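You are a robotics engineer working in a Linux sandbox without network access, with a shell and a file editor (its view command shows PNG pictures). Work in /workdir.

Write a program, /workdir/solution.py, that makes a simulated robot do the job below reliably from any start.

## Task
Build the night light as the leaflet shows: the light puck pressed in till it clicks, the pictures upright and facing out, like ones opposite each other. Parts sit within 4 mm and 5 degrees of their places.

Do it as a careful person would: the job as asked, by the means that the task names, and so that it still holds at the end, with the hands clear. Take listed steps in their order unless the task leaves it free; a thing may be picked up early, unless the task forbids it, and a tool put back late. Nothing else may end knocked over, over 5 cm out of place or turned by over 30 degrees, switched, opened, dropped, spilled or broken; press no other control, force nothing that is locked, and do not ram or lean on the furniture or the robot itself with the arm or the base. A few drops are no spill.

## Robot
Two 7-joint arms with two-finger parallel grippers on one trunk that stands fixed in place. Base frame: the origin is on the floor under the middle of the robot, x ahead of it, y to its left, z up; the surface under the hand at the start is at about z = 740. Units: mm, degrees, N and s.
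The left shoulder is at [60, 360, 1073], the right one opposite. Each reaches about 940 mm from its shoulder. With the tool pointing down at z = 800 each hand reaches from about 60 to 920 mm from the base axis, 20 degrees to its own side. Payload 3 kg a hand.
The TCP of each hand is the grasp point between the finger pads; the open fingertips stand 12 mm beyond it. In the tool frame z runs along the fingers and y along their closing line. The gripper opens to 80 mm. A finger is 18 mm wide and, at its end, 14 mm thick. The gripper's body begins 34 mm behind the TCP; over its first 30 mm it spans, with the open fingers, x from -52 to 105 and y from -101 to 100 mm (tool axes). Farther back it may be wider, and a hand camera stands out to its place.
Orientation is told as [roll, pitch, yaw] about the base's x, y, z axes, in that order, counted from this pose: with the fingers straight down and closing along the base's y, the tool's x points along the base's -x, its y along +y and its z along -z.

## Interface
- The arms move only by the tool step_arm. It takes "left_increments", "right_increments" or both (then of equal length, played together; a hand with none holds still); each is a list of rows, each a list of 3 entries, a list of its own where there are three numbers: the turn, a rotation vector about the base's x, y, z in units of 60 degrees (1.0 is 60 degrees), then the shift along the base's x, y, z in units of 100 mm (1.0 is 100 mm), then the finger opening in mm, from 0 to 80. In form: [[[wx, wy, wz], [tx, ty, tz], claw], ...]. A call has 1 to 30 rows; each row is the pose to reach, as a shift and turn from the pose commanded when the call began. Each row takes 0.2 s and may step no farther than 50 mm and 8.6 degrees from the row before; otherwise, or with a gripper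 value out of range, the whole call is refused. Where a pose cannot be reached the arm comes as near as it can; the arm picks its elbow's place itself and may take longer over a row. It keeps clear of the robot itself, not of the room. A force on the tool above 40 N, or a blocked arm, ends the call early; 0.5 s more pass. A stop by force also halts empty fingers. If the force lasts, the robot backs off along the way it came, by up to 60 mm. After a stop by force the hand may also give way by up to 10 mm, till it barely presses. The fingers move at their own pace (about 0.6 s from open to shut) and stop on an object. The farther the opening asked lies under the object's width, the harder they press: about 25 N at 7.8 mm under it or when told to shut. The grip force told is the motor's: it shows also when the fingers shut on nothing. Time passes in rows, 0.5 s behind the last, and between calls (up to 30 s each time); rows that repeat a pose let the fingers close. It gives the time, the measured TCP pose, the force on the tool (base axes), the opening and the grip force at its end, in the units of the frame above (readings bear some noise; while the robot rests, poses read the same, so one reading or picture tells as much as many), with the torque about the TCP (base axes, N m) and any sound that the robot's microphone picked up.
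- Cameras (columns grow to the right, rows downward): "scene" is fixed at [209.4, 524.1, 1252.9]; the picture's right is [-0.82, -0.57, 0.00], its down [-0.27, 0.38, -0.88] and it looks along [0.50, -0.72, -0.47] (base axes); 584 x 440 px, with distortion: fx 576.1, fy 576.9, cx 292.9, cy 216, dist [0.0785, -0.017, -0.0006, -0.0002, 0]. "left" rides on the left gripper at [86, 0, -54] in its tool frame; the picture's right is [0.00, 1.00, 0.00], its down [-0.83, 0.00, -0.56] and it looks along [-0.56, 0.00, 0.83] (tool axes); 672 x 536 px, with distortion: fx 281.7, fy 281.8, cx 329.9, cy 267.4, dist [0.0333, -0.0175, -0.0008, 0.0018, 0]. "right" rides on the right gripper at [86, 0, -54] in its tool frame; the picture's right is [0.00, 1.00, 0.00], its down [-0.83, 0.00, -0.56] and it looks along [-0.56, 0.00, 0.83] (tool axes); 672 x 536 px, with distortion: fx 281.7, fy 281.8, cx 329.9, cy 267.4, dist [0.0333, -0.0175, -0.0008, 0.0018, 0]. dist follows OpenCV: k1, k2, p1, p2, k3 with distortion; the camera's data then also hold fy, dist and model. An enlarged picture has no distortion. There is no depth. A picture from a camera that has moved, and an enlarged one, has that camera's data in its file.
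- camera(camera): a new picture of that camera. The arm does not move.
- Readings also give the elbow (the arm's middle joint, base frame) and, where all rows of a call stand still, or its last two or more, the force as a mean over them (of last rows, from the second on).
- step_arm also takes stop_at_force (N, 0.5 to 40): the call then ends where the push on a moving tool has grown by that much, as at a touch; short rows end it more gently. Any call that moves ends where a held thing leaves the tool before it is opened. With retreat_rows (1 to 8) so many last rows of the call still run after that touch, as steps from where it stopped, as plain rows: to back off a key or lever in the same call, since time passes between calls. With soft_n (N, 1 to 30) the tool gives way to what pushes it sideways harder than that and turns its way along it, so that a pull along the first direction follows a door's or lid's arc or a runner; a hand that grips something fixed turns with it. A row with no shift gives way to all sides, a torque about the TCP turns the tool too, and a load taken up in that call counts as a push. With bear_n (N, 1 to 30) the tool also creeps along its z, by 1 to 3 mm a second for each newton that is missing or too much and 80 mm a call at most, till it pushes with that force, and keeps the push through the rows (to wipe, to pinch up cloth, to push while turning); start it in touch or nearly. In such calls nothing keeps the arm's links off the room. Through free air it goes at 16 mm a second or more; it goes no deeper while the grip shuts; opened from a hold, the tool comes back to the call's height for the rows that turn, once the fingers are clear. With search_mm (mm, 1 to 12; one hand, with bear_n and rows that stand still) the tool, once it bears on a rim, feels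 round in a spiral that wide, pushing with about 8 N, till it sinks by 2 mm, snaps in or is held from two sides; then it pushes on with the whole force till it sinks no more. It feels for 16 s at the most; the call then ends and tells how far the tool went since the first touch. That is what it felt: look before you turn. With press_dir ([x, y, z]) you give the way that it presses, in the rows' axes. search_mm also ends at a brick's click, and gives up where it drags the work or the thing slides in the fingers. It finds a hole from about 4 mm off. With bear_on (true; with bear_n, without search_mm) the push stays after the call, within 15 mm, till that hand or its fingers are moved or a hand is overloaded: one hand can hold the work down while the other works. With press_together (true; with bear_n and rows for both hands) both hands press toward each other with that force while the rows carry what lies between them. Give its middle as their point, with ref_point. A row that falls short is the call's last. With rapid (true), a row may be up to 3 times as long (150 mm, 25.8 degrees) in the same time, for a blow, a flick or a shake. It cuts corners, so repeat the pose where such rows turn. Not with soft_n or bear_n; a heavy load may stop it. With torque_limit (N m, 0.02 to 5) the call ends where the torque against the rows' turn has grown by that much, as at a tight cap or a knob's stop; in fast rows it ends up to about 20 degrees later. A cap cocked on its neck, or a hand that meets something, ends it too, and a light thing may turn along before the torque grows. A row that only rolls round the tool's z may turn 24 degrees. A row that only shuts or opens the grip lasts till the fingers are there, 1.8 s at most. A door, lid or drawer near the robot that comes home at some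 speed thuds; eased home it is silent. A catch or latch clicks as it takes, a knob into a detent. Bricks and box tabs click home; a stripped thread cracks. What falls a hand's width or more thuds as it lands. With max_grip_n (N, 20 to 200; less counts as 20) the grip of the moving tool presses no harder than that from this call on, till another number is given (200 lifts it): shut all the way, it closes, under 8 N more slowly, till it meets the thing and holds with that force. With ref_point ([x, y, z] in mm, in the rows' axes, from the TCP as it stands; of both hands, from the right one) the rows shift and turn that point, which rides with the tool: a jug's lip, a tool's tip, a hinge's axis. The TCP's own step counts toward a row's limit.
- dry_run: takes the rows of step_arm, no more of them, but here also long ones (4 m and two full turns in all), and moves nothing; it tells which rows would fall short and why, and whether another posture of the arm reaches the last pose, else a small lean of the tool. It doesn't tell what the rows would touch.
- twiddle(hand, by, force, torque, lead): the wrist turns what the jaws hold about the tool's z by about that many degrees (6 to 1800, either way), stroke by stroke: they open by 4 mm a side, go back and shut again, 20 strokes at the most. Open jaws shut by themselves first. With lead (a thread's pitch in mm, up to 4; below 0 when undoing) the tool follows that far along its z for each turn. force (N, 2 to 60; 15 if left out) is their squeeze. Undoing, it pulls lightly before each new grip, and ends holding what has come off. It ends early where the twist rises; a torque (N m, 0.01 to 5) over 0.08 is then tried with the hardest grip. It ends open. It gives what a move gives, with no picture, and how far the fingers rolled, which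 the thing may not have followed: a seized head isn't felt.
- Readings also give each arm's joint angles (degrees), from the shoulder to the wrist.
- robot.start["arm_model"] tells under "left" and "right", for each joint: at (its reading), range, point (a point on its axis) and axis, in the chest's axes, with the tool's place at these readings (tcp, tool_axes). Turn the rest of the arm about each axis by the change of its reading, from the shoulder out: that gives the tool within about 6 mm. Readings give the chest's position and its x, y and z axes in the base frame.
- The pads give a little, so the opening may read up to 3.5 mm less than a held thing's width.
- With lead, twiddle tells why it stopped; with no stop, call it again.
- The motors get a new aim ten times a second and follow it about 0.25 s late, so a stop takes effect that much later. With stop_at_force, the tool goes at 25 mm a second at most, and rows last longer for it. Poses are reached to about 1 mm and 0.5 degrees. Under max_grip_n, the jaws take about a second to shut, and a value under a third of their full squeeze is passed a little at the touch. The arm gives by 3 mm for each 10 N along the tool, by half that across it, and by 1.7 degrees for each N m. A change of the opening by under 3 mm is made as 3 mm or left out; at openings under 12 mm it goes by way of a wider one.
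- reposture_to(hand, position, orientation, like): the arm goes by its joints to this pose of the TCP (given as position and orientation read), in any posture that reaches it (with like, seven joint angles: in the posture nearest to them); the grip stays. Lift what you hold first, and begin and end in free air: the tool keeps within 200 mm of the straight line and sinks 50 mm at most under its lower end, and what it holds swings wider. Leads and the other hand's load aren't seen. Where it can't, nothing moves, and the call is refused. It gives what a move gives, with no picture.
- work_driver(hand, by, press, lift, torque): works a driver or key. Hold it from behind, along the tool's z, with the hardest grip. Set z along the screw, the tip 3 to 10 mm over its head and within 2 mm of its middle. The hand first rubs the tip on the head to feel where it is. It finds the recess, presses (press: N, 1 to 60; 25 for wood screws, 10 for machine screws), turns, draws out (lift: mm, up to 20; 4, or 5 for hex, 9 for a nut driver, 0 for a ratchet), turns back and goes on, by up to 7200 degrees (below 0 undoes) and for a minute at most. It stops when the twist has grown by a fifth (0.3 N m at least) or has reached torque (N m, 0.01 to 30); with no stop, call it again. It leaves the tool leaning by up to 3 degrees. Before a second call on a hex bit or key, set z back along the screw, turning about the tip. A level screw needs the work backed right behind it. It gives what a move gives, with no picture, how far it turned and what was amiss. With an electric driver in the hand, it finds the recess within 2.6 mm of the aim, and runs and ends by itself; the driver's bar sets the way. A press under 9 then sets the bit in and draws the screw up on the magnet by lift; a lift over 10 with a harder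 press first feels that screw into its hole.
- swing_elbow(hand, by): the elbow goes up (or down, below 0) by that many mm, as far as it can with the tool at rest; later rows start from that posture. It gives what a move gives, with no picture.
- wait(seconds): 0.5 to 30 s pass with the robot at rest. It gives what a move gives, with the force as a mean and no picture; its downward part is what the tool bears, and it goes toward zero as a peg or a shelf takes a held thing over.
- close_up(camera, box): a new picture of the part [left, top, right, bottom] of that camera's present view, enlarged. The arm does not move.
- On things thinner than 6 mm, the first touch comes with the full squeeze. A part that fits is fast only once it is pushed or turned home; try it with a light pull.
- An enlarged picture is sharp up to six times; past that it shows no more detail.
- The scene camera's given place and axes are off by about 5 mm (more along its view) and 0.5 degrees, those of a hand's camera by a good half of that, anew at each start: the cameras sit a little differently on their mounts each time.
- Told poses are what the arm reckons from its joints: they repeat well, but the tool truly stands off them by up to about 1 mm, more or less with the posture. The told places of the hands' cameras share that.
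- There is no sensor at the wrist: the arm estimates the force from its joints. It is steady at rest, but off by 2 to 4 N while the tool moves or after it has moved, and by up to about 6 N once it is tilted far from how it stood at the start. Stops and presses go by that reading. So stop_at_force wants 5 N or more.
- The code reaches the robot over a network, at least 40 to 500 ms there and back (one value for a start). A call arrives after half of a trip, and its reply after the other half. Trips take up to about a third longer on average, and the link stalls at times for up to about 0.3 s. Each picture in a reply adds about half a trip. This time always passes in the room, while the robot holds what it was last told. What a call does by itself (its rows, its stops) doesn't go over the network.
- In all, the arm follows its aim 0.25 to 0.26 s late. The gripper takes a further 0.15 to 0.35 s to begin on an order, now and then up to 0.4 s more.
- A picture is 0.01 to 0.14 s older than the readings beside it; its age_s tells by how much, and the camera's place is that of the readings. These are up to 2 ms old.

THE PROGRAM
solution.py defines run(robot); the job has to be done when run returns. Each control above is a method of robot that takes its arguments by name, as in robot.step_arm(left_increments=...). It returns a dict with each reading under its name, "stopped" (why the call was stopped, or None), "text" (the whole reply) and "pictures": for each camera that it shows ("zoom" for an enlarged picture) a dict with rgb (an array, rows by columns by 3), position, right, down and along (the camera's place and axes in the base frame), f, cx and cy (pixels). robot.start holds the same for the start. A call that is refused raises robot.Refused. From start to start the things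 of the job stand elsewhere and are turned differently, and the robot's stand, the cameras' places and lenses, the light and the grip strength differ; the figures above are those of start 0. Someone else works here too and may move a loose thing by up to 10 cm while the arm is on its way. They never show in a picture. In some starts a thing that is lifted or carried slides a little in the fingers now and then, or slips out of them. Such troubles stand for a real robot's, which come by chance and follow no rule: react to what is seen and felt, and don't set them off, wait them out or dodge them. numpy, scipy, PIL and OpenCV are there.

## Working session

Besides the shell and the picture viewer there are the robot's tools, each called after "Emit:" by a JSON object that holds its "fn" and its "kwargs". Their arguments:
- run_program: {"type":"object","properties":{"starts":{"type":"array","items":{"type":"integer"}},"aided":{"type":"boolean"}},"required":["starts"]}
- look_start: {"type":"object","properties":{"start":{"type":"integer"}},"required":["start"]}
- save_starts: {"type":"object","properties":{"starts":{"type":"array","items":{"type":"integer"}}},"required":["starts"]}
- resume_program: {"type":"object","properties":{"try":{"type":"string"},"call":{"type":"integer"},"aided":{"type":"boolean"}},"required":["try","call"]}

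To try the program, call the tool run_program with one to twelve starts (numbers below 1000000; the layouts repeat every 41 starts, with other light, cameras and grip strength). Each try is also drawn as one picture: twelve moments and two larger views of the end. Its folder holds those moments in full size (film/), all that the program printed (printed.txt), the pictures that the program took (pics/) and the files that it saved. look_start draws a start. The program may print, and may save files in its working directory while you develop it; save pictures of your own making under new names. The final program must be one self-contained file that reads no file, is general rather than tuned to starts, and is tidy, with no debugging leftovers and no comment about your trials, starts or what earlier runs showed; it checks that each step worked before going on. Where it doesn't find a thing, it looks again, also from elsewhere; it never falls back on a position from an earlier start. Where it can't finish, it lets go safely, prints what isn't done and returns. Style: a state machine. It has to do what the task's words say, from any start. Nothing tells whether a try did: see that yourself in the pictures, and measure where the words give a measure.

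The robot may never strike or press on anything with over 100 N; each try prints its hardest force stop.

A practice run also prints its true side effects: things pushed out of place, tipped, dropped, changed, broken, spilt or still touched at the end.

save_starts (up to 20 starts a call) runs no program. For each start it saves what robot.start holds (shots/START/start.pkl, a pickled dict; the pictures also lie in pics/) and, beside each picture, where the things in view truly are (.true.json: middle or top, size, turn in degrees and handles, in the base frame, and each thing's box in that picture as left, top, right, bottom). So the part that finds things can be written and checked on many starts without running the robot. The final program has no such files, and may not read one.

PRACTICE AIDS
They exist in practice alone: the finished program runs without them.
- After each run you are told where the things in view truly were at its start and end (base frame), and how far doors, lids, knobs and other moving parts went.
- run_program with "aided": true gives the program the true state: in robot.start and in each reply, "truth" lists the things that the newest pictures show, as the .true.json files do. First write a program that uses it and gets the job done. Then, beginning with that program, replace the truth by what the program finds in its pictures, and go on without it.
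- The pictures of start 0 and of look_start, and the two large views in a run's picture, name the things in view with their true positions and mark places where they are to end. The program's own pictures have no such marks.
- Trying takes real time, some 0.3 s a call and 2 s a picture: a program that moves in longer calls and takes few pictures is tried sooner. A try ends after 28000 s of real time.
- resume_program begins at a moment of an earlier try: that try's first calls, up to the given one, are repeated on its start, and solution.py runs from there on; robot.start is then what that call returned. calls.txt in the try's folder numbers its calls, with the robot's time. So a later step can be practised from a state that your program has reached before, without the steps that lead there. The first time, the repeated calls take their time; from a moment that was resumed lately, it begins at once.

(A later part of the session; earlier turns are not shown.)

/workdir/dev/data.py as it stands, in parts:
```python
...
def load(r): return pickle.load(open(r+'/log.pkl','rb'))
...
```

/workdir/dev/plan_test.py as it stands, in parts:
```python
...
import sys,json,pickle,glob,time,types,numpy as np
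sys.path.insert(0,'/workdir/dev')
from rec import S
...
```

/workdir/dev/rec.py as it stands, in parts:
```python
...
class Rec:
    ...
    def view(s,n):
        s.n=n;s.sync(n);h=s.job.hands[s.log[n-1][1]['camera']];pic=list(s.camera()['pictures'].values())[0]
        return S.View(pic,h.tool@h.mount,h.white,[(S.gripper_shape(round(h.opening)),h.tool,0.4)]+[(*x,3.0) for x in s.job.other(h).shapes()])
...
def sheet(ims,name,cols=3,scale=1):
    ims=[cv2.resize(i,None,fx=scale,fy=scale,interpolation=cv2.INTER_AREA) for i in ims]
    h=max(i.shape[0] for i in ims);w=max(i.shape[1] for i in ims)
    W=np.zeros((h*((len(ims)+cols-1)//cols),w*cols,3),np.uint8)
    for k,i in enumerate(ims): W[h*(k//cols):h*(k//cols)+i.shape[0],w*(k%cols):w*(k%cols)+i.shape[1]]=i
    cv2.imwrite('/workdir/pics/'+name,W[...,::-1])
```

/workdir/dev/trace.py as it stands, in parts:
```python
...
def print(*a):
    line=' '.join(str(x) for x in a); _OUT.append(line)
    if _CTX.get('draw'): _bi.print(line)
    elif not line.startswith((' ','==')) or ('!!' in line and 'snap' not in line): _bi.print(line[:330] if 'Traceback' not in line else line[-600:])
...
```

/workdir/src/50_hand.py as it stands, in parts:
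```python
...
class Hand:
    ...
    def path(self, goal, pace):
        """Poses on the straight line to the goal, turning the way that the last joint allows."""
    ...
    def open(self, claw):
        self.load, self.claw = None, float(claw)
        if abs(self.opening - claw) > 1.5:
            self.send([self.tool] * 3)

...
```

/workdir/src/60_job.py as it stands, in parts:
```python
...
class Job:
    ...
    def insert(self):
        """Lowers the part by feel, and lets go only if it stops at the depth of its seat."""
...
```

Emit:
{"fn": "run_program", "kwargs": {"starts": [85,87,89,94], "aided": true}}

```text
start 85: the program ran to its end; ended at 552 s after 378 calls; force stops 0; side effects: none; picture: runs/016_start85/film.png
truly, at the start (base frame, mm): lamp base middle [683.0, 28.0, 750.0], turned -102.0 degrees; yellow diffuser middle [649.0, 223.0, 772.0], turned -161.0 degrees; lamp post middle [684.0, 346.0, 794.0], turned -87.0 degrees; lamp post middle [686.0, 302.0, 794.0], turned -87.0 degrees; lamp post middle [689.0, 258.0, 794.0], turned -87.0 degrees; lamp post middle [691.0, 214.0, 794.0], turned -87.0 degrees; whale panel middle [721.0, -114.0, 785.0], turned -91.0 degrees; jellyfish panel middle [675.0, -113.0, 785.0], turned -91.0 degrees; jellyfish panel middle [583.0, -112.0, 785.0], turned -91.0 degrees; whale panel middle [629.0, -113.0, 785.0], turned -91.0 degrees; lamp roof middle [651.0, -231.0, 768.0], turned -91.0 degrees; light puck middle [588.0, 303.0, 761.0], turned -155.0 degrees; green lamp tray middle [651.0, -179.0, 751.0], turned -91.0 degrees; beige lamp tray middle [633.0, 277.0, 749.0], turned -87.0 degrees
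truly, at the end (base frame, mm): lamp base middle [683.0, 26.0, 750.0], turned -77.0 degrees; yellow diffuser middle [664.0, 122.0, 755.0], turned -180.0 degrees; lamp post middle [684.0, 350.0, 795.0], turned -87.0 degrees; lamp post middle [686.0, 320.0, 798.0], turned -87.0 degrees; lamp post middle [716.0, 79.0, 796.0], turned 13.0 degrees; lamp post middle [736.0, -7.0, 796.0], turned 14.0 degrees; whale panel middle [709.0, -205.0, 745.0], turned 0.0 degrees; jellyfish panel middle [678.0, -62.0, 763.0], turned -99.0 degrees; jellyfish panel middle [641.0, 48.0, 799.0], turned 84.0 degrees; whale panel middle [629.0, -112.0, 785.0], turned -90.0 degrees; lamp roof middle [640.0, -197.0, 804.0], turned -69.0 degrees; light puck middle [674.0, 49.0, 777.0], turned -164.0 degrees; beige lamp tray middle [632.0, 277.0, 749.0], turned -87.0 degrees
  !![36] l [675.2  48.7 895.6] [  0.    0.4 -15.4] F [ 0.7 -0.6  0.6] o 17.8 0.0   thud q [21 36  7 93 -5 52 14]
drop puck [675.  49. 864.] -> ([674.0, 49.0, 777.0], -164.0, 0)
  !![75] l [658.  176.  916.7] [  -0.1   -0.2 -165.2] F [ 1.8 -0.5  1.2] o 33.7 0.0   thud q [ -19   30   39  109  -24   50 -132]
drop diffuser [657. 176. 889.] -> ([664.0, 122.0, 755.0], -180.0, 86)
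drop post [687. 299. 842.] -> ([686.0, 320.0, 798.0], -87.0, 24)
LOCATE: the post is not where it was
  !![209] r [638.5 -54.7 946.4] [ -0.3 -14.1  89.7] F [-1.4  2.1 -1.1] o 7.9 0.2   thud q [ 10  24  17 108   9  43 -71]
drop panel [639. -54. 883.] -> ([641.0, 48.0, 799.0], 80.0, 90)
drop panel [ 627. -112.  825.] -> ([629.0, -113.0, 785.0], -90.0, 2)
drop panel [ 672. -112.  827.] -> ([676.0, -63.0, 763.0], -99.0, 90)
  !![317] r [ 722.4 -114.9  941.7] [-0.1  0.5 90. ] F [ 1.4  1.5 -0.6] o 7.9 0.1   thud q [ 13  36   9  87  -7  58 -66]
drop panel [ 723. -115.  879.] -> ([711.0, -203.0, 757.0], 0.0, 90)
drop roof [ 658. -176.  868.] -> ([640.0, -197.0, 804.0], -69.0, 46)
Not fitted: puck, diffuser, post, post, panel, panel, panel, panel, roof

start 87: the program ran to its end; ended at 650 s after 413 calls; force stops 0; side effects: none; picture: runs/016_start87/film.png
truly, at the start (base frame, mm): lamp base middle [687.0, 0.0, 750.0], turned -95.0 degrees; yellow diffuser middle [640.0, 191.0, 772.0], turned 95.0 degrees; lamp post middle [727.0, 290.0, 794.0], turned -99.0 degrees; lamp post middle [720.0, 247.0, 794.0], turned -99.0 degrees; lamp post middle [713.0, 203.0, 794.0], turned -99.0 degrees; lamp post middle [707.0, 160.0, 794.0], turned -99.0 degrees; whale panel middle [770.0, -187.0, 785.0], turned -93.0 degrees; jellyfish panel middle [724.0, -184.0, 785.0], turned -93.0 degrees; jellyfish panel middle [632.0, -179.0, 785.0], turned -93.0 degrees; whale panel middle [678.0, -182.0, 785.0], turned -93.0 degrees; lamp roof middle [695.0, -301.0, 768.0], turned -93.0 degrees; light puck middle [629.0, 279.0, 761.0], turned -99.0 degrees; green lamp tray middle [697.0, -249.0, 751.0], turned -93.0 degrees; beige lamp tray middle [662.0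, 233.0, 749.0], turned -99.0 degrees
truly, at the end (base frame, mm): lamp base middle [686.0, -5.0, 750.0], turned -75.0 degrees; yellow diffuser middle [645.0, 98.0, 755.0], turned 158.0 degrees; lamp post middle [720.0, 252.0, 781.0], turned -99.0 degrees; lamp post middle [681.0, 70.0, 789.0], turned -98.0 degrees; lamp post middle [712.0, 198.0, 795.0], turned -99.0 degrees; lamp post middle [710.0, 107.0, 755.0], turned 163.0 degrees; whale panel middle [768.0, -186.0, 785.0], turned -93.0 degrees; jellyfish panel middle [700.0, -184.0, 763.0], turned -71.0 degrees; jellyfish panel middle [612.0, -66.0, 754.0], turned 93.0 degrees; whale panel middle [584.0, -288.0, 751.0], turned 165.0 degrees; lamp roof middle [695.0, -304.0, 768.0], turned -93.0 degrees; light puck middle [627.0, 278.0, 761.0], turned -99.0 degrees; beige lamp tray middle [662.0, 233.0, 749.0], turned -99.0 degrees
  !![37] l [627.5 278.4 886.6] [  0.2   0.1 -14.9] F [-0.9 -1.4 -0.3] o 18.0 0.1   thud q [ 10  19  -2 122   1  38  -7]
drop puck [628. 279. 855.] -> ([628.0, 278.0, 761.0], -99.0, 0)
  !![74] l [653.6 134.1 916.7] [  0.   0. -30.] F [-1.1  0.4  0. ] o 33.5 0.1   thud q [ 30  26 -10 108   6  48 -13]
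drop diffuser [654. 134. 889.] -> ([645.0, 98.0, 755.0], 158.0, 86)
  !![112] l [708.4 162.2 942.1] [ -0.1  -0.1 -98.8] F [-0.7  1.2 -0.5] o 20.9 0.1   thud q [ 20  30  -4  96   2  55 -83]
drop post [708. 162. 879.] -> ([710.0, 107.0, 755.0], 163.0, 99)
drop post [714. 203. 890.] -> ([713.0, 203.0, 794.0], -98.0, 0)
  !![179] l [680.9  69.  959.1] [ -0.2   0.2 -99.3] F [-0.8  0.8 -1.2] o 20.9 0.0   thud q [ 27  30  -2  92   1  58 -75]
drop post [681.  70. 896.] -> ([681.0, 70.0, 789.0], -98.0, 1)
drop post [729. 294. 803.] -> ([720.0, 252.0, 781.0], -99.0, 64)
  !![256] r [ 630.7 -179.3  912.7] [ 0.2 -0.1 86.9] F [ 2.8 -0.8 -0.7] o 7.9 0.0   thud q [ 20  20  -2 116   1  44 -70]
drop panel [ 630. -179.  850.] -> ([612.0, -66.0, 754.0], 93.0, 104)
  !![290] r [690.9 -77.3 927.2] [-0.1 -0.1 86.5] F [ 0.  -0.5  0.6] o 7.9 0.0   thud q [ 25  34  -2  92   1  54 -63]
drop panel [692. -78. 865.] -> ([687.0, -257.0, 800.0], 72.0, 111)
drop panel [ 726. -182.  793.] -> ([700.0, -184.0, 763.0], -71.0, 90)
drop panel [ 768. -188.  795.] -> ([768.0, -186.0, 785.0], -93.0, 2)
drop roof [ 695. -304.  784.] -> ([695.0, -304.0, 768.0], -93.0, 0)
Not fitted: puck, diffuser, post, post, post, post, panel, panel, panel, panel, roof

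start 89: the program ran to its end; ended at 598 s after 368 calls; force stops 0; side effects: none; picture: runs/016_start89/film.png
truly, at the start (base frame, mm): lamp base middle [736.0, -30.0, 750.0], turned 47.0 degrees; yellow diffuser middle [698.0, 208.0, 772.0], turned 92.0 degrees; lamp post middle [736.0, 246.0, 794.0], turned -90.0 degrees; lamp post middle [736.0, 202.0, 794.0], turned -90.0 degrees; lamp post middle [736.0, 158.0, 794.0], turned -90.0 degrees; lamp post middle [736.0, 114.0, 794.0], turned -90.0 degrees; whale panel middle [771.0, -260.0, 785.0], turned -114.0 degrees; jellyfish panel middle [729.0, -241.0, 785.0], turned -114.0 degrees; jellyfish panel middle [645.0, -205.0, 785.0], turned -114.0 degrees; whale panel middle [687.0, -223.0, 785.0], turned -114.0 degrees; lamp roof middle [661.0, -340.0, 768.0], turned -114.0 degrees; light puck middle [621.0, 237.0, 761.0], turned 69.0 degrees; beige lamp tray middle [681.0, 180.0, 749.0], turned -90.0 degrees; green lamp tray middle [681.0, -293.0, 751.0], turned -114.0 degrees; night light leaflet middle [1016.0, -6.0, 873.0], turned -102.0 degrees
truly, at the end (base frame, mm): lamp base middle [673.0, -31.0, 750.0], turned 42.0 degrees; yellow diffuser middle [675.0, -34.0, 782.0], turned -106.0 degrees; lamp post middle [736.0, 246.0, 794.0], turned -91.0 degrees; lamp post middle [698.0, 131.0, 793.0], turned -90.0 degrees; lamp post middle [735.0, -35.0, 796.0], turned -48.0 degrees; lamp post middle [736.0, 114.0, 794.0], turned -88.0 degrees; whale panel middle [771.0, -155.0, 741.0], turned -115.0 degrees; jellyfish panel middle [730.0, -241.0, 785.0], turned -114.0 degrees; jellyfish panel middle [651.0, -194.0, 796.0], turned -114.0 degrees; whale panel middle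 [688.0, -223.0, 785.0], turned -114.0 degrees; lamp roof middle [669.0, -337.0, 768.0], turned -114.0 degrees; light puck middle [620.0, 238.0, 761.0], turned 69.0 degrees; green lamp tray middle [682.0, -293.0, 751.0], turned -114.0 degrees
  !![40] l [620.  238.5 872.7] [ -0.2   0.1 -15. ] F [0.9 1.1 0.1] o 17.1 0.1   thud q [ 10  21   2 122  -1  37  -2]
drop puck [620. 238. 841.] -> ([620.0, 238.0, 761.0], 69.0, 0)
CHECK: the diffuser does not sit in its seat
drop post [734. 115. 843.] -> ([736.0, 114.0, 794.0], -88.0, 0)
  !![180] l [697.8 129.4 960.7] [ -0.1   0.1 -90. ] F [0.4 1.5 0.9] o 20.9 0.0   thud q [ 16  29   4  94  -2  57 -69]
drop post [698. 130. 898.] -> ([699.0, 131.0, 793.0], -90.0, 1)
drop post [733. 246. 815.] -> ([736.0, 246.0, 794.0], -91.0, 0)
drop panel [ 645. -203.  820.] -> ([650.0, -194.0, 796.0], -114.0, 20)
GRASP: the panel is not between the fingers
GRASP: the panel is not between the fingers
  !![311] r [ 740.7 -136.1  946.2] [ 0.  -0.2 66.2] F [-0.5  0.2  0.6] o 8.0 0.0   thud q [ 32  38 -18  84  13  60 -55]
drop panel [ 741. -137.  884.] -> ([771.0, -155.0, 741.0], -115.0, 90)
drop roof [ 661. -339.  806.] -> ([669.0, -337.0, 768.0], -114.0, 0)
Not fitted: puck, diffuser, post, post, post, panel, panel, panel, panel, roof

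start 94: the program ran to its end; ended at 354 s after 310 calls; force stops 0; side effects: none; picture: runs/016_start94/film.png
truly, at the start (base frame, mm): lamp base middle [680.0, -168.0, 750.0], turned 160.0 degrees; yellow diffuser middle [628.0, 40.0, 772.0], turned -19.0 degrees; lamp post middle [671.0, 146.0, 794.0], turned -83.0 degrees; lamp post middle [676.0, 103.0, 794.0], turned -83.0 degrees; lamp post middle [681.0, 59.0, 794.0], turned -83.0 degrees; lamp post middle [687.0, 15.0, 794.0], turned -83.0 degrees; whale panel middle [703.0, -330.0, 785.0], turned -89.0 degrees; jellyfish panel middle [657.0, -331.0, 785.0], turned -89.0 degrees; jellyfish panel middle [565.0, -332.0, 785.0], turned -89.0 degrees; whale panel middle [611.0, -331.0, 785.0], turned -89.0 degrees; lamp roof middle [636.0, -449.0, 768.0], turned -89.0 degrees; light puck middle [579.0, 109.0, 761.0], turned -83.0 degrees; beige lamp tray middle [624.0, 74.0, 749.0], turned -83.0 degrees; green lamp tray middle [635.0, -397.0, 751.0], turned -89.0 degrees
truly, at the end (base frame, mm): lamp base middle [586.0, -125.0, 750.0], turned 161.0 degrees; yellow diffuser middle [683.0, -120.0, 755.0], turned -118.0 degrees; lamp post middle [671.0, 146.0, 794.0], turned -83.0 degrees; lamp post middle [677.0, 103.0, 794.0], turned -83.0 degrees; lamp post middle [685.0, 56.0, 807.0], turned -83.0 degrees; lamp post middle [631.0, -42.0, 757.0], turned -109.0 degrees; whale panel middle [703.0, -330.0, 785.0], turned -89.0 degrees; jellyfish panel middle [657.0, -331.0, 785.0], turned -89.0 degrees; jellyfish panel middle [565.0, -332.0, 785.0], turned -89.0 degrees; whale panel middle [611.0, -331.0, 785.0], turned -89.0 degrees; lamp roof middle [636.0, -449.0,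 768.0], turned -89.0 degrees; light puck middle [577.0, -122.0, 775.0], turned -55.0 degrees; green lamp tray middle [635.0, -397.0, 751.0], turned -89.0 degrees
  !![39] l [ 595.3 -106.5  894.9] [ -0.2  -0.1 -15.3] F [-1.4 -1.3 -2.5] o 17.9 0.0   thud q [34 40  9 87 -7 53 30]
drop puck [ 596. -106.  864.] -> ([584.0, -117.0, 777.0], -75.0, 0)
CHECK: the diffuser does not sit in its seat
  !![148] l [ 643.8 -116.9  958.7] [  0.    0.3 -83.2] F [-0.3  0.8 -1.1] o 20.9 0.0   thud q [ 24  47  23  68 -18  69 -36]
drop post [ 644. -116.  896.] -> ([631.0, -42.0, 757.0], -109.0, 77)
  !![183] l [685.2  54.8 933.6] [  0.1  -0.4 -83.1] F [-1.9  0.9  0.7] o 20.9 0.1   thud q [  5  36  26  90 -18  57 -47]
drop post [685.  55. 871.] -> ([685.0, 56.0, 807.0], -83.0, 1)
Not fitted: puck, diffuser, post, post, post, post, panel, panel, panel, panel, roof
```

```bash
cd /workdir; ls runs/016_start85; cat > /tmp/t.py <<'E'
import sys,glob; sys.path.insert(0,'/workdir/dev')
from rec import *
ims=[]
for run in sorted(glob.glob('/workdir/runs/016*')):
    r=Rec(run)
    for d in pickle.load(open(run+'/drops.pkl','rb')):
        if d['close'] and d['true']:
            im=np.clip(r.view(d['close'][min(1,len(d['close'])-1)]).rgb*130,0,255).astype(np.uint8)
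            cv2.putText(im,f"{run[-2:]} {d['name']}{d['index']} t{d['true']['tilt']}",(5,45),0,1.6,(255,0,0),4); ims.append(im)
print(len(ims)); sheet(ims,'t.png',7,0.33)
E
python3 /tmp/t.py; grep -B12 -m1 'CHECK:' runs/016_start89/trace.txt | cut -c1-150
```

```text
calls.txt
drops.pkl
film
film.png
log.pkl
pics
printed.txt
solution.py
trace.txt
29
    [89] l [673.4 -31.3 811.6] [ -0.2  14.7 -18.3] F [ 0.1  1.1 -0.3] o 28.5 22.1 {'stop_at_force': 8}   q [35 62 -6 57  9 75 10]
    [90] l [673.8 -32.3 803.9] [ -0.2  14.7 -18.3] F [-0.4  1.9 -0.1] o 28.5 22.6 {'stop_at_force': 10}   q [35 63 -6 56  9 75 10]
    [91] l [673.2 -31.9 796.4] [ -0.2  14.7 -18.3] F [0.2 0.9 1.2] o 28.5 22.5 {'stop_at_force': 8}   q [35 64 -6 56  9 74 10]
    [92] l [673.3 -31.6 796.1] [  0.2  14.3 -18.2] F [0.4 1.3 0.7] o 36.5 0.1    q [35 63 -6 57  9 74 10]
   short -4.4
== check diffuser [92] cpu 13
    [93] l [673.  -30.9 842.4] [  0.2  14.3 -18.3] F [-1.2  0.9  0.9] o 36.5 0.1    q [35 59 -6 59  8 77 10]
    [94] l [673.  -31.  842.3] [  0.2  14.3 -18.3] F [-1.2  0.8  1.2] o 79.8 0.0    q [35 59 -6 59  8 77 10]
    [95] l [672.9 -31.2 876.7] [  0.2  14.4 -18.2] F [ 0.7  1.5 -0.1] o 79.8 0.2    q [35 56 -6 58  8 80 11]
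    fit[96] BASE at [672.3  -30.83 739.14] yaw -48.4 lean [-0. -0.] moved [-0.58  0.51 -0.78] [-0. -0. -0.] support 0.95
    fit[97] DIFFUSER at [670.36 -31.59 771.58] yaw -48.4 lean [-0.78  1.53] moved [-1.94 -0.76  0.44] [-0.78  1.53 -0.01] support 0.44
    fit[97] DIFFUSER at [669.87 -31.84 782.06] yaw -48.4 lean [0.07 0.09] moved [-2.43 -1.01  4.92] [0.07 0.09 0.  ] support 0.43
CHECK: the diffuser does not sit in its seat
```

View /workdir/pics/t.png

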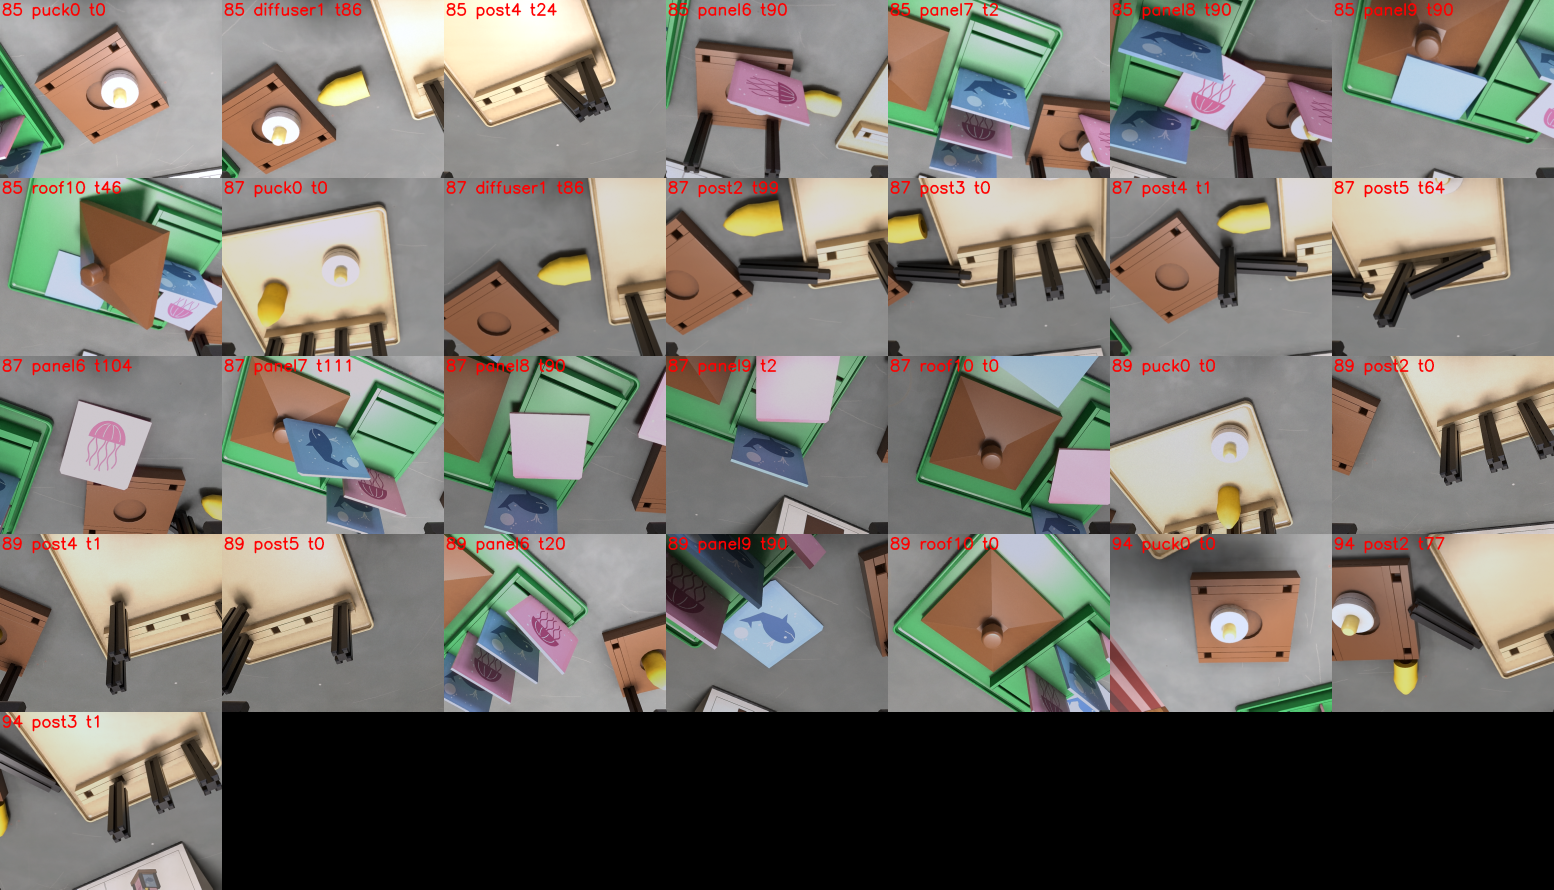

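```bash
cd /workdir && ls && wc -l src/*.py && cat build.py && python3 build.py && wc -l solution.py
```

```text
build.py
dev
mont.py
pics
runs
shots
solution.py
src
src_v1
start0
truth.txt
  100 src/10_geometry.py
  131 src/20_shapes.py
  188 src/30_vision.py
   54 src/40_finding.py
  158 src/50_hand.py
  626 src/60_job.py
 1257 total
import glob,sys
text='\n\n'.join(open(f).read().strip('\n')+'\n' for f in sorted(glob.glob('/workdir/src/*.py')))
if len(sys.argv)>1:
    for extra in sys.argv[1:]: text+='\n\n'+open(f'/workdir/dev/{extra}.py').read()
open('/workdir/solution.py','w').write(text)
1264 solution.py
```

```bash
cd /workdir && cat src/00*.py src/10_geometry.py src/20_shapes.py
```

```text
import collections
import dataclasses
import enum
import functools
import itertools
import math

import cv2
import numpy as np
from scipy import ndimage
from scipy.spatial import ConvexHull
from scipy.spatial.transform import Rotation

# ---------------------------------------------------------------------------
# Poses (4 x 4 matrices; millimetres and degrees)
# ---------------------------------------------------------------------------

UP = np.array([0.0, 0.0, 1.0])


def pose(position=(0, 0, 0), turn=(0, 0, 0)):
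    """The pose with this position and rotation vector."""
    matrix = np.eye(4)
    matrix[:3, :3] = Rotation.from_rotvec(np.array(turn, float), degrees=True).as_matrix()
    matrix[:3, 3] = position
    return matrix


def upright(position, yaw=0.0):
    return pose(position, (0, 0, yaw))


def inverse(frame):
    return np.linalg.inv(frame)


def place(frame, points):
    return np.asarray(points, float) @ frame[:3, :3].T + frame[:3, 3]


def shifted(frame, shift):
    """The frame moved along the robot's axes."""
    moved = frame.copy()
    moved[:3, 3] += shift
    return moved


def lifted(frame, height):
    return shifted(frame, (0, 0, height))


def turn_between(start, end):
    return Rotation.from_matrix(end[:3, :3] @ start[:3, :3].T).as_rotvec(degrees=True)


def distance(one, other):
    return float(np.linalg.norm(one[:3, 3] - other[:3, 3]))


def angle(one, other):
    return float(np.linalg.norm(turn_between(one, other)))


def between(start, end, share):
    frame = pose(turn=share * turn_between(start, end)) @ start
    frame[:3, 3] = start[:3, 3] + share * (end[:3, 3] - start[:3, 3])
    return frame


def bearing(vector):
    return math.degrees(math.atan2(vector[1], vector[0]))


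def yaw_of(frame):
    return bearing(frame[:3, 0])


def wrap(degrees, period=360.0):
    return (degrees + period / 2) % period - period / 2


def unit(vectors):
    return vectors / np.maximum(np.linalg.norm(vectors, axis=-1, keepdims=True), 1e-9)


FINGERS_DOWN = pose(turn=(0, 180, 0))


def tool_pose(position, yaw=0.0, pitch=0.0):
    """Fingers down. At yaw 0 the camera is on the robot's side; pitch above 0 raises it."""
    return upright(position, yaw) @ pose(turn=(0, pitch, 0)) @ FINGERS_DOWN


def tool_yaw(tool):
    return wrap(bearing(tool[:3, 1]) - 90)



def slant_of(tool):
    return math.degrees(math.acos(np.clip(-tool[2, 2], -1, 1)))

# ---------------------------------------------------------------------------
# Shapes: unions of convex solids, for fitting to pictures and for clearance
# ---------------------------------------------------------------------------

def box(x, y, z):
    """Corners of a box; each argument is a range, or a half width about zero."""
    spans = [span if np.ndim(span) else (-span, span) for span in (x, y, z)]
    return np.array(list(itertools.product(*spans)), float)


def ring(radius, z, count=36):
    turns = np.arange(count) * 2 * np.pi / count
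    return np.column_stack([radius * np.cos(turns), radius * np.sin(turns), np.full(count, z)])


def lathe(*profile):
    return np.vstack([ring(radius, z) for radius, z in profile])


def square(x, y, half, z):
    return np.array([(x + i * half, y + j * half, z) for i, j in ((1, 1), (-1, 1), (-1, -1), (1, -1))])


class Shape:
    """Convex solids given by their corners, and closed rims drawn on their top."""

    def __init__(self, *solids, rims=(), colour=None, pitch=1.5):
        self.colour = colour
        self.solids = solids
        self.corners = np.vstack(solids)
        self.planes = []
        lines = []
        for corners in solids:
            hull = ConvexHull(corners)
            self.planes.append(np.unique(hull.equations.round(5), axis=0))
            normals = hull.equations[:, :3]
            for face, k in itertools.product(range(len(normals)), range(3)):
                other = hull.neighbors[face, k]
                if face < other and normals[face] @ normals[other] < 0.99999:
                    ends = corners[np.delete(hull.simplices[face], k)]
                    lines.append((*ends, normals[face], normals[other], normals[face] @ normals[other] < 0.8))
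        for rim in rims:
            lines += [(a, b, UP, UP, True) for a, b in zip(rim, np.roll(rim, 1, axis=0))]
        samples = []
        for a, b, first, second, sharp in lines:
            count = max(1, int(np.linalg.norm(b - a) / pitch))
            samples += [(a + (b - a) * (k + 0.5) / count, unit(b - a), first, second, sharp) for k in range(count)]
        self.points, self.along, self.first, self.second, self.sharp = map(np.array, zip(*samples))
        self.skin = self.points[np.unique((self.points / 5).round(), axis=0, return_index=True)[1]]

    def hides(self, eye, points, margin):
        """Which points the shape, grown by the margin, hides from the eye (all in its own frame)."""
        hidden = np.zeros(len(points), bool)
        for planes in self.planes:
            outside = planes[:, :3] @ eye + planes[:, 3] - margin
            rate = (points - eye) @ planes[:, :3].T
            rate[np.abs(rate) < 1e-9] = 1e-9
            crossing = -outside / rate
            enter = np.where(rate < 0, crossing, 0).max(axis=1)
            leave = np.where(rate > 0, crossing, 1).min(axis=1)
            hidden |= np.maximum(enter, 0) < np.minimum(leave, 1)
        return hidden

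    def gap(self, points):
        """How far the points (in its own frame) stay outside the shape, at the least."""
        return min((points @ planes[:, :3].T + planes[:, 3]).max(axis=1).min() for planes in self.planes)


def tray(half_x, half_y, rack):
    walls = [box(side * np.array([half_x - 5, half_x]), half_y, (0, TRAY_RIM)) for side in (1, -1)]
    walls += [box(half_x, side * np.array([half_y - 5, half_y]), (0, TRAY_RIM)) for side in (1, -1)]
    return Shape(rack, *walls, pitch=5.0)


QUARTERS = ((1, 1), (1, -1), (-1, 1), (-1, -1))

TABLE_Z = 740.0
TRAY_FLOOR, TRAY_RIM, POST_RACK_TOP = 4.0, 12.0, 18.0
BASE_TOP, RECESS_DEPTH, HOLE_OFFSET = 20.0, 6.0, 44.0
POST_LENGTH, TENON_LENGTH = 85.0, 13.0
PANEL_HEIGHT = 83.0
PUCK_TOP = 18.0

# A part's frame is at the middle of its foot, z up; a post's foot is its shoulder.
# A panel's picture looks along its -x. A tray's x points away from the robot.
BASE = Shape(box(56, 56, (0, BASE_TOP)), colour="brown", pitch=1.2,
             rims=[ring(20.6, BASE_TOP, 72)] + [square(i * HOLE_OFFSET, j * HOLE_OFFSET, 4.6, BASE_TOP) for i, j in QUARTERS])
PUCK = Shape(lathe((19, 0), (20, 1), (20, 17), (19, PUCK_TOP)), lathe((6.5, 10), (6.5, 31), (4.5, 34)), colour="white")
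DIFFUSER = Shape(lathe((14, 0), (14, 28)), lathe((13.5, 14), (15, 28), (12, 40), (5, 52), (0.3, 56)), colour="yellow")
POST = Shape(np.vstack([box(8, 8, (0, POST_LENGTH - 1.5)), square(0, 0, 7, POST_LENGTH)]),
             np.vstack([box(4, 4, (1.5 - TENON_LENGTH, 5)), square(0, 0, 3, -TENON_LENGTH)]), colour="black", pitch=1.0)
PANEL = Shape(box(1.5, 39, (0, PANEL_HEIGHT)), colour="pastel", pitch=1.0)
ROOF = Shape(np.vstack([box(56.5, 56.5, (0, 10)), square(0, 0, 12, 27)]),
             lathe((7, 32), (10.5, 35), (10.5, 47.5), (8, 49)), colour="brown")
BEIGE_TRAY = tray(100, 95, box((43, 67), 81, (0, POST_RACK_TOP)))
GREEN_TRAY = tray(100, 120, box(80, (19, 113), (0, 22)))


def posts_at(*spots):
    return Shape(*[POST.solids[0] + (x, y, 0) for x, y in spots], colour="black", pitch=1.0)


GATE = posts_at((0, HOLE_OFFSET), (0, -HOLE_OFFSET))
CORNER_POSTS = posts_at(*(HOLE_OFFSET * np.array(QUARTERS)))

POST_SLOTS = [upright((55, y, POST_RACK_TOP)) for y in (-66, -22, 22, 66)]
PANEL_SLOTS = [upright((x, 66, TRAY_FLOOR)) for x in (-69, -23, 23, 69)]


@functools.lru_cache(maxsize=None)
def gripper_shape(opening):
    """The gripper's body and fingers, in the tool frame."""
    solids = [box(21, 101, (-105, -34))]
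    for side in (1, -1):
        inner = opening / 2
        solids.append(box(9, side * (inner + np.array([0, 14.3])), (-5.5, 12)))
        solids.append(np.vstack([box(9, side * (inner + np.array([8, 15.5])), (-6, -5.5)),
                                 box(11, side * (inner + np.array([10.5, 27])), (-34, -22))]))
    return Shape(*solids, pitch=6.0)


def finger_pads(opening):
    pads = [np.vstack([box(half, side * (opening / 2 + np.array([0, 9.5])), (-5.2, tip))
                       for half, tip in ((8.7, 9), (7.7, 11), (5.7, 12))]) for side in (1, -1)]
    return Shape(*pads, colour="black", pitch=0.7)


CAMERA_AND_WRIST = Shape(box((68, 105), 14, (-72, -35)), box((-55, -20), 26, (-95, -50)), box(46, 46, (-220, -105)),
                         np.vstack([box((70, 75), 7, (-68, -56)), box((20, 25), 7, (-100, -84))]), pitch=6.0)
cat: 'src/00*.py': No such file or directory
```

```bash
cd /workdir && cat src/30_vision.py src/40_finding.py
```

```text
# ---------------------------------------------------------------------------
# Pictures and the fitting of shapes to them
# ---------------------------------------------------------------------------

def ramp(values, low, high):
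    return np.clip((values - low) / (high - low), 0, 1)


def likeness(colour, rgb):
    """From 0 to 1: how much white-balanced pixels (1 is the table's brightness) have this colour."""
    red, green, blue = np.moveaxis(rgb + 0.03, -1, 0)
    r, b, light = np.log(red / green), np.log(blue / green), rgb.mean(axis=-1)
    if colour == "brown":
        return ramp(r, 0.06, 0.13) * ramp(r + 0.7 * b, 0.0, 0.06) * ramp(b, 0.04, 0.0) * ramp(light, 0.1, 0.2)
    if colour == "beige":
        return ramp(-b, 0.03, 0.07) * ramp(r + 0.7 * b, 0.07, 0.02) * ramp(r, -0.03, 0.0) * ramp(b, -0.8, -0.6)
    if colour == "yellow":
        return ramp(-b, 0.45, 0.7) * ramp(r, -0.05, 0.02) * ramp(r + 0.45 * b, 0.1, 0.0)
    if colour == "white":
        return ramp(b, -0.11, -0.05) * ramp(light, 0.5, 0.8)
    if colour == "green":
        return ramp(-r, 0.06, 0.16) * ramp(-b, 0.02, 0.1)
    if colour == "pink":
        return ramp(r, 0.06, 0.14) * ramp(b, 0.0, 0.05)
    if colour == "blue":
        return ramp(-r, 0.06, 0.16) * ramp(b, 0.02, 0.08)
    if colour == "pastel":
        return np.maximum(likeness("pink", rgb), likeness("blue", rgb))
    if colour == "grey":
        return ramp(np.hypot(r, b), 0.22, 0.14)
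    if colour == "black":
        return ramp(light, 0.62, 0.42) * ramp(np.abs(r), 0.35, 0.25)
    return np.ones(rgb.shape[:-1])


class View:
    """A picture with its camera's pose. Screens are (shape, frame, margin) of what may hide other things."""

    def __init__(self, picture, frame, white=1.0, hands=()):
        self.rgb = picture["rgb"].astype(np.float32) / np.float32(white)
        self.frame = frame
        self.focal = np.array([picture["f"], picture.get("fy", picture["f"])])
        self.centre = np.array([picture["cx"], picture["cy"]])
        self.distortion = np.array(picture.get("dist", np.zeros(5)), float)
        self.hands = list(hands)

    def project(self, points):
        local = place(inverse(self.frame), points)
        flat = local[..., :2] / np.maximum(local[..., 2:], 1.0)
        k1, k2, p1, p2, k3 = self.distortion
        x, y = flat[..., 0], flat[..., 1]
        rr = np.minimum(x * x + y * y, 2.6)
        radial = 1 + rr * (k1 + rr * (k2 + rr * k3))
        bent = np.stack([x * radial + 2 * p1 * x * y + p2 * (rr + 2 * x * x),
                         y * radial + 2 * p2 * x * y + p1 * (rr + 2 * y * y)], axis=-1)
        return bent * self.focal + self.centre

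    def contains(self, pixels, border=3):
        size = np.array(self.rgb.shape[1::-1])
        return ((pixels > border) & (pixels < size - 1 - border)).all(axis=-1)

    def sample(self, pixels):
        pixels = pixels.astype(np.float32)
        return cv2.remap(self.rgb, pixels[..., 0], pixels[..., 1], cv2.INTER_LINEAR, borderMode=cv2.BORDER_REPLICATE)

    def sees(self, points, screens=()):
        seen = self.contains(self.project(points))
        for shape, frame, margin in (*self.hands, *screens):
            into = inverse(frame)
            seen[seen] = ~shape.hides(place(into, self.frame[:3, 3]), place(into, points[seen]), margin)
        return seen


class Edges:
    """The edges of a shape that one view shows, and how strongly the picture changes across each."""

    def __init__(self, view, shape, frame, reach, screens=()):
        eye = view.frame[:3, 3]
        to_eye = place(inverse(frame), eye) - shape.points
        first, second = (shape.first * to_eye).sum(axis=1) > 0, (shape.second * to_eye).sum(axis=1) > 0
        keep = np.flatnonzero((first != second) | (first & second & shape.sharp))
        keep = keep[view.sees(place(frame, shape.points[keep]), [(shape, frame, -0.05), *screens])]
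        self.index = keep
        self.count = len(keep)
        if not self.count:
            return
        self.outline = (first != second)[keep]
        self.points = place(frame, shape.points[keep])
        pixels = view.project(self.points)
        slope = np.stack([view.project(self.points + 0.1 * axis) - pixels for axis in np.eye(3)], axis=-1) / 0.1
        along = np.einsum("nij,nj->ni", slope, shape.along[keep] @ frame[:3, :3].T)
        self.scale = float(np.median(view.focal[0] / ((self.points - eye) @ view.frame[:3, 2])))
        self.weight = np.minimum(np.linalg.norm(along, axis=1) / self.scale, 1.0)
        along = unit(along)
        across = along[:, ::-1] * (1, -1)
        outward = np.einsum("nij,nj->ni", slope, (shape.first + shape.second)[keep] @ frame[:3, :3].T)
        across *= np.where((across * outward).sum(axis=1) < 0, -1, 1)[:, None]
        self.gradient = np.einsum("ni,nij->nj", across, slope)

        self.steps = np.arange(-int(reach * self.scale) - 5, int(reach * self.scale) + 6)
        line = pixels[:, None] + self.steps[:, None] * across[:, None]
        colours = np.mean([view.sample(line + k * along[:, None]) for k in (-2, -1, 0, 1, 2)], axis=0)
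        self.change = np.linalg.norm(ndimage.gaussian_filter1d(colours, 1.0, axis=1, order=1), axis=2)
        self.response = np.tanh(self.change / (0.012 + 0.04 * colours.mean(axis=2))) ** 2
        if shape.colour:
            like = np.pad(likeness(shape.colour, colours), ((0, 0), (3, 3)), mode="edge")
            leaving = like[:, :-6] * (1 - like[:, 6:])
            self.response *= np.where(self.outline[:, None], 0.4 + 0.6 * leaving, 0.5)
        self.pixels, self.across = pixels, across

    def motion(self, frame):
        """Pixels that each edge moves across itself per mm and per degree, along and about the frame's axes."""
        turning = np.radians(np.cross(self.points - frame[:3, 3], self.gradient))
        return np.hstack([self.gradient @ frame[:3, :3], turning @ frame[:3, :3]])

    def votes(self, offsets, blur):
        response = ndimage.gaussian_filter1d(self.response, max(blur * self.scale, 0.5), axis=1)
        columns = np.clip(np.rint(offsets).astype(int) - self.steps[0], 0, len(self.steps) - 1)
        return self.weight @ np.take_along_axis(response, columns, axis=1)

    def nearest(self, spread):
        """For each edge the offset, in pixels, of the likeliest edge of the picture, and its strength."""
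        change = self.change
        peak = (change[:, 1:-1] >= change[:, :-2]) & (change[:, 1:-1] > change[:, 2:])
        closeness = np.exp(-0.5 * (self.steps[1:-1] / max(spread * self.scale, 1.2)) ** 2)
        merit = peak * self.response[:, 1:-1] * change[:, 1:-1] ** 0.3 * closeness
        rows, best = np.arange(self.count), merit.argmax(axis=1) + 1
        before, top, after = (change[rows, best + k] for k in (-1, 0, 1))
        offset = self.steps[best] + 0.5 * (before - after) / np.minimum(before - 2 * top + after, -1e-9)
        return offset, self.response[rows, best] * (merit.max(axis=1) > 1e-3)


def edges_in(views, shape, frame, reach, screens):
    found = [Edges(view, shape, frame, reach, screens) for view in views]
    return [edges for edges in found if edges.count > 8]


def search(views, shape, frame, spans, pivot=np.eye(4), screens=(), steps=17):
    """The best pose on a grid; spans are its half widths along and about the axes of the pivot, set in the shape."""
    spans = np.array(spans, float)
    axes = frame @ pivot
    grid = np.array(list(itertools.product(*[np.linspace(-s, s, steps) if s else [0.0] for s in spans])))
    radius = np.linalg.norm(shape.corners - pivot[:3, 3], axis=1).max()
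    reach = np.linalg.norm(spans[:3]) + radius * math.radians(np.linalg.norm(spans[3:]))
    total = np.zeros(len(grid))
    for edges in edges_in(views, shape, frame, reach, screens):
        total += edges.votes(edges.motion(axes) @ grid.T, spans[:3].max() / steps)
    best = grid[total.argmax()] if total.any() else np.zeros(6)
    return axes @ pose(best[:3], best[3:]) @ inverse(pivot)


def refine(views, shape, frame, doubt, pivot=np.eye(4), screens=(), spreads=(1.0, 0.6, 0.4, 0.3)):
    """Least squares on the edges. The doubt tells how far the pose may be off, along and about the pivot's axes.

    Returns the pose and its support: the share of its edges that the pictures confirm.
    """
    stiffness = 1 / np.maximum(doubt, 1e-4) ** 2
    moved, support = np.zeros(6), 0.0
    for spread in spreads:
        axes = frame @ pivot
        found = edges_in(views, shape, frame, 3 * spread, screens)
        if not found:
            return frame, 0.0
        rows = np.vstack([edges.motion(axes) for edges in found])
        offsets, strengths = np.hstack([edges.nearest(spread) for edges in found])
        lengths = np.concatenate([edges.weight for edges in found])
        slack = np.concatenate([np.full(edges.count, max(0.8 * spread * edges.scale, 0.8)) for edges in found])
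        step = np.zeros(6)
        for _ in range(8):
            misfit = (offsets - rows @ step) / slack
            trust = np.minimum(2 * strengths, 1) * lengths / (1 + misfit ** 2) ** 2 / slack ** 2
            step = np.linalg.solve(rows.T * trust @ rows + np.diag(stiffness), rows.T * trust @ offsets - stiffness * moved)
        moved += step
        frame = axes @ pose(step[:3], step[3:]) @ inverse(pivot)
        votes = lengths * np.where(np.concatenate([edges.outline for edges in found]), 1, 0.4)
        support = float(np.average((strengths > 0.12) & (np.abs(misfit) < 2), weights=votes))
    return frame, support


def fit(views, shape, frame, spans, doubt, pivot=np.eye(4), screens=()):
    return refine(views, shape, search(views, shape, frame, spans, pivot, screens), doubt, pivot, screens)


def clearly_best(fits):
    """The first of these (pose, support) pairs, unless the pictures clearly prefer another."""
    best = max(fits, key=lambda found: found[1])
    return best if best[1] > fits[0][1] + 0.04 else fits[0]
# ---------------------------------------------------------------------------
# Finding things on a chart: the table seen from straight above
# ---------------------------------------------------------------------------

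def table_white(picture):
    """The colour of the grey table, which fills most of a picture taken from above."""
    rgb = picture["rgb"][60:330:3, ::3].reshape(-1, 3) + 1.0
    tints = np.log(rgb[:, [0, 2]] / rgb[:, 1:2])
    usable = (rgb.mean(axis=1) > 50) & (rgb.max(axis=1) < 230)
    tint = np.array([0.0, -0.06])
    for width in (0.15, 0.08, 0.05, 0.04):
        gaps = np.where(usable, np.linalg.norm(tints - tint, axis=1), 9.0)
        chosen = gaps <= max(width, np.percentile(gaps, 2))
        tint = np.median(tints[chosen], axis=0)
    return np.median(rgb[chosen, 1]) * np.exp([tint[0], 0.0, tint[1]])


class Chart:
    """How much the views show of one colour on a level plane: from -1 to 1, and 0 where it is unseen."""

    STEP = 2.5
    X, Y = np.meshgrid(np.arange(300, 1100, STEP), np.arange(-700, 600, STEP), indexing="ij")

    def __init__(self, views, height, colour):
        points = np.stack([self.X, self.Y, np.full(self.X.shape, TABLE_Z + height)], axis=-1)
        total, weights = np.zeros(self.X.shape), np.full(self.X.shape, 1e-6)
        for view in views:
            steepness = unit(view.frame[:3, 3] - points)[..., 2]
            weight = view.sees(points.reshape(-1, 3)).reshape(self.X.shape) * steepness ** 8
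            rgb = cv2.GaussianBlur(view.sample(view.project(points)), (3, 3), 0.6)
            total += weight * (2 * likeness(colour, rgb) - 1)
            weights += weight
        self.values = (total / weights).astype(np.float32)

    def best(self, half, band, yaws=(0,), allowed=True):
        """Where an outline (a rectangle's half sides, or a radius) has the colour just inside and not just outside."""
        size = int((np.linalg.norm(half) + band) / self.STEP) + 1
        x, y = np.mgrid[-size:size + 1, -size:size + 1] * self.STEP
        found = []
        for yaw in yaws:
            local = place(upright((0, 0, 0), -yaw), np.stack([x, y, 0 * x], axis=-1))[..., :2]
            out = (np.abs(local) - half).max(axis=-1) if np.ndim(half) else np.hypot(x, y) - half
            inside, outside = (out < 0) & (out > -band), (out > 0) & (out < band)
            kernel = 0.5 * (inside / inside.sum() - outside / outside.sum())
            scores = np.where(allowed, cv2.filter2D(self.values, -1, kernel, borderType=cv2.BORDER_CONSTANT), -1)
            cell = scores.argmax()
            found.append((float(scores.flat[cell]), self.X.flat[cell], self.Y.flat[cell], yaw))
        score, x, y, yaw = max(found)
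        return upright((x, y, TABLE_Z), yaw), score

    @classmethod
    def within(cls, frame, half_x, half_y):
        local = place(inverse(frame), np.stack([cls.X, cls.Y, 0 * cls.X], axis=-1))
        return (np.abs(local[..., 0]) < half_x) & (np.abs(local[..., 1]) < half_y)
```

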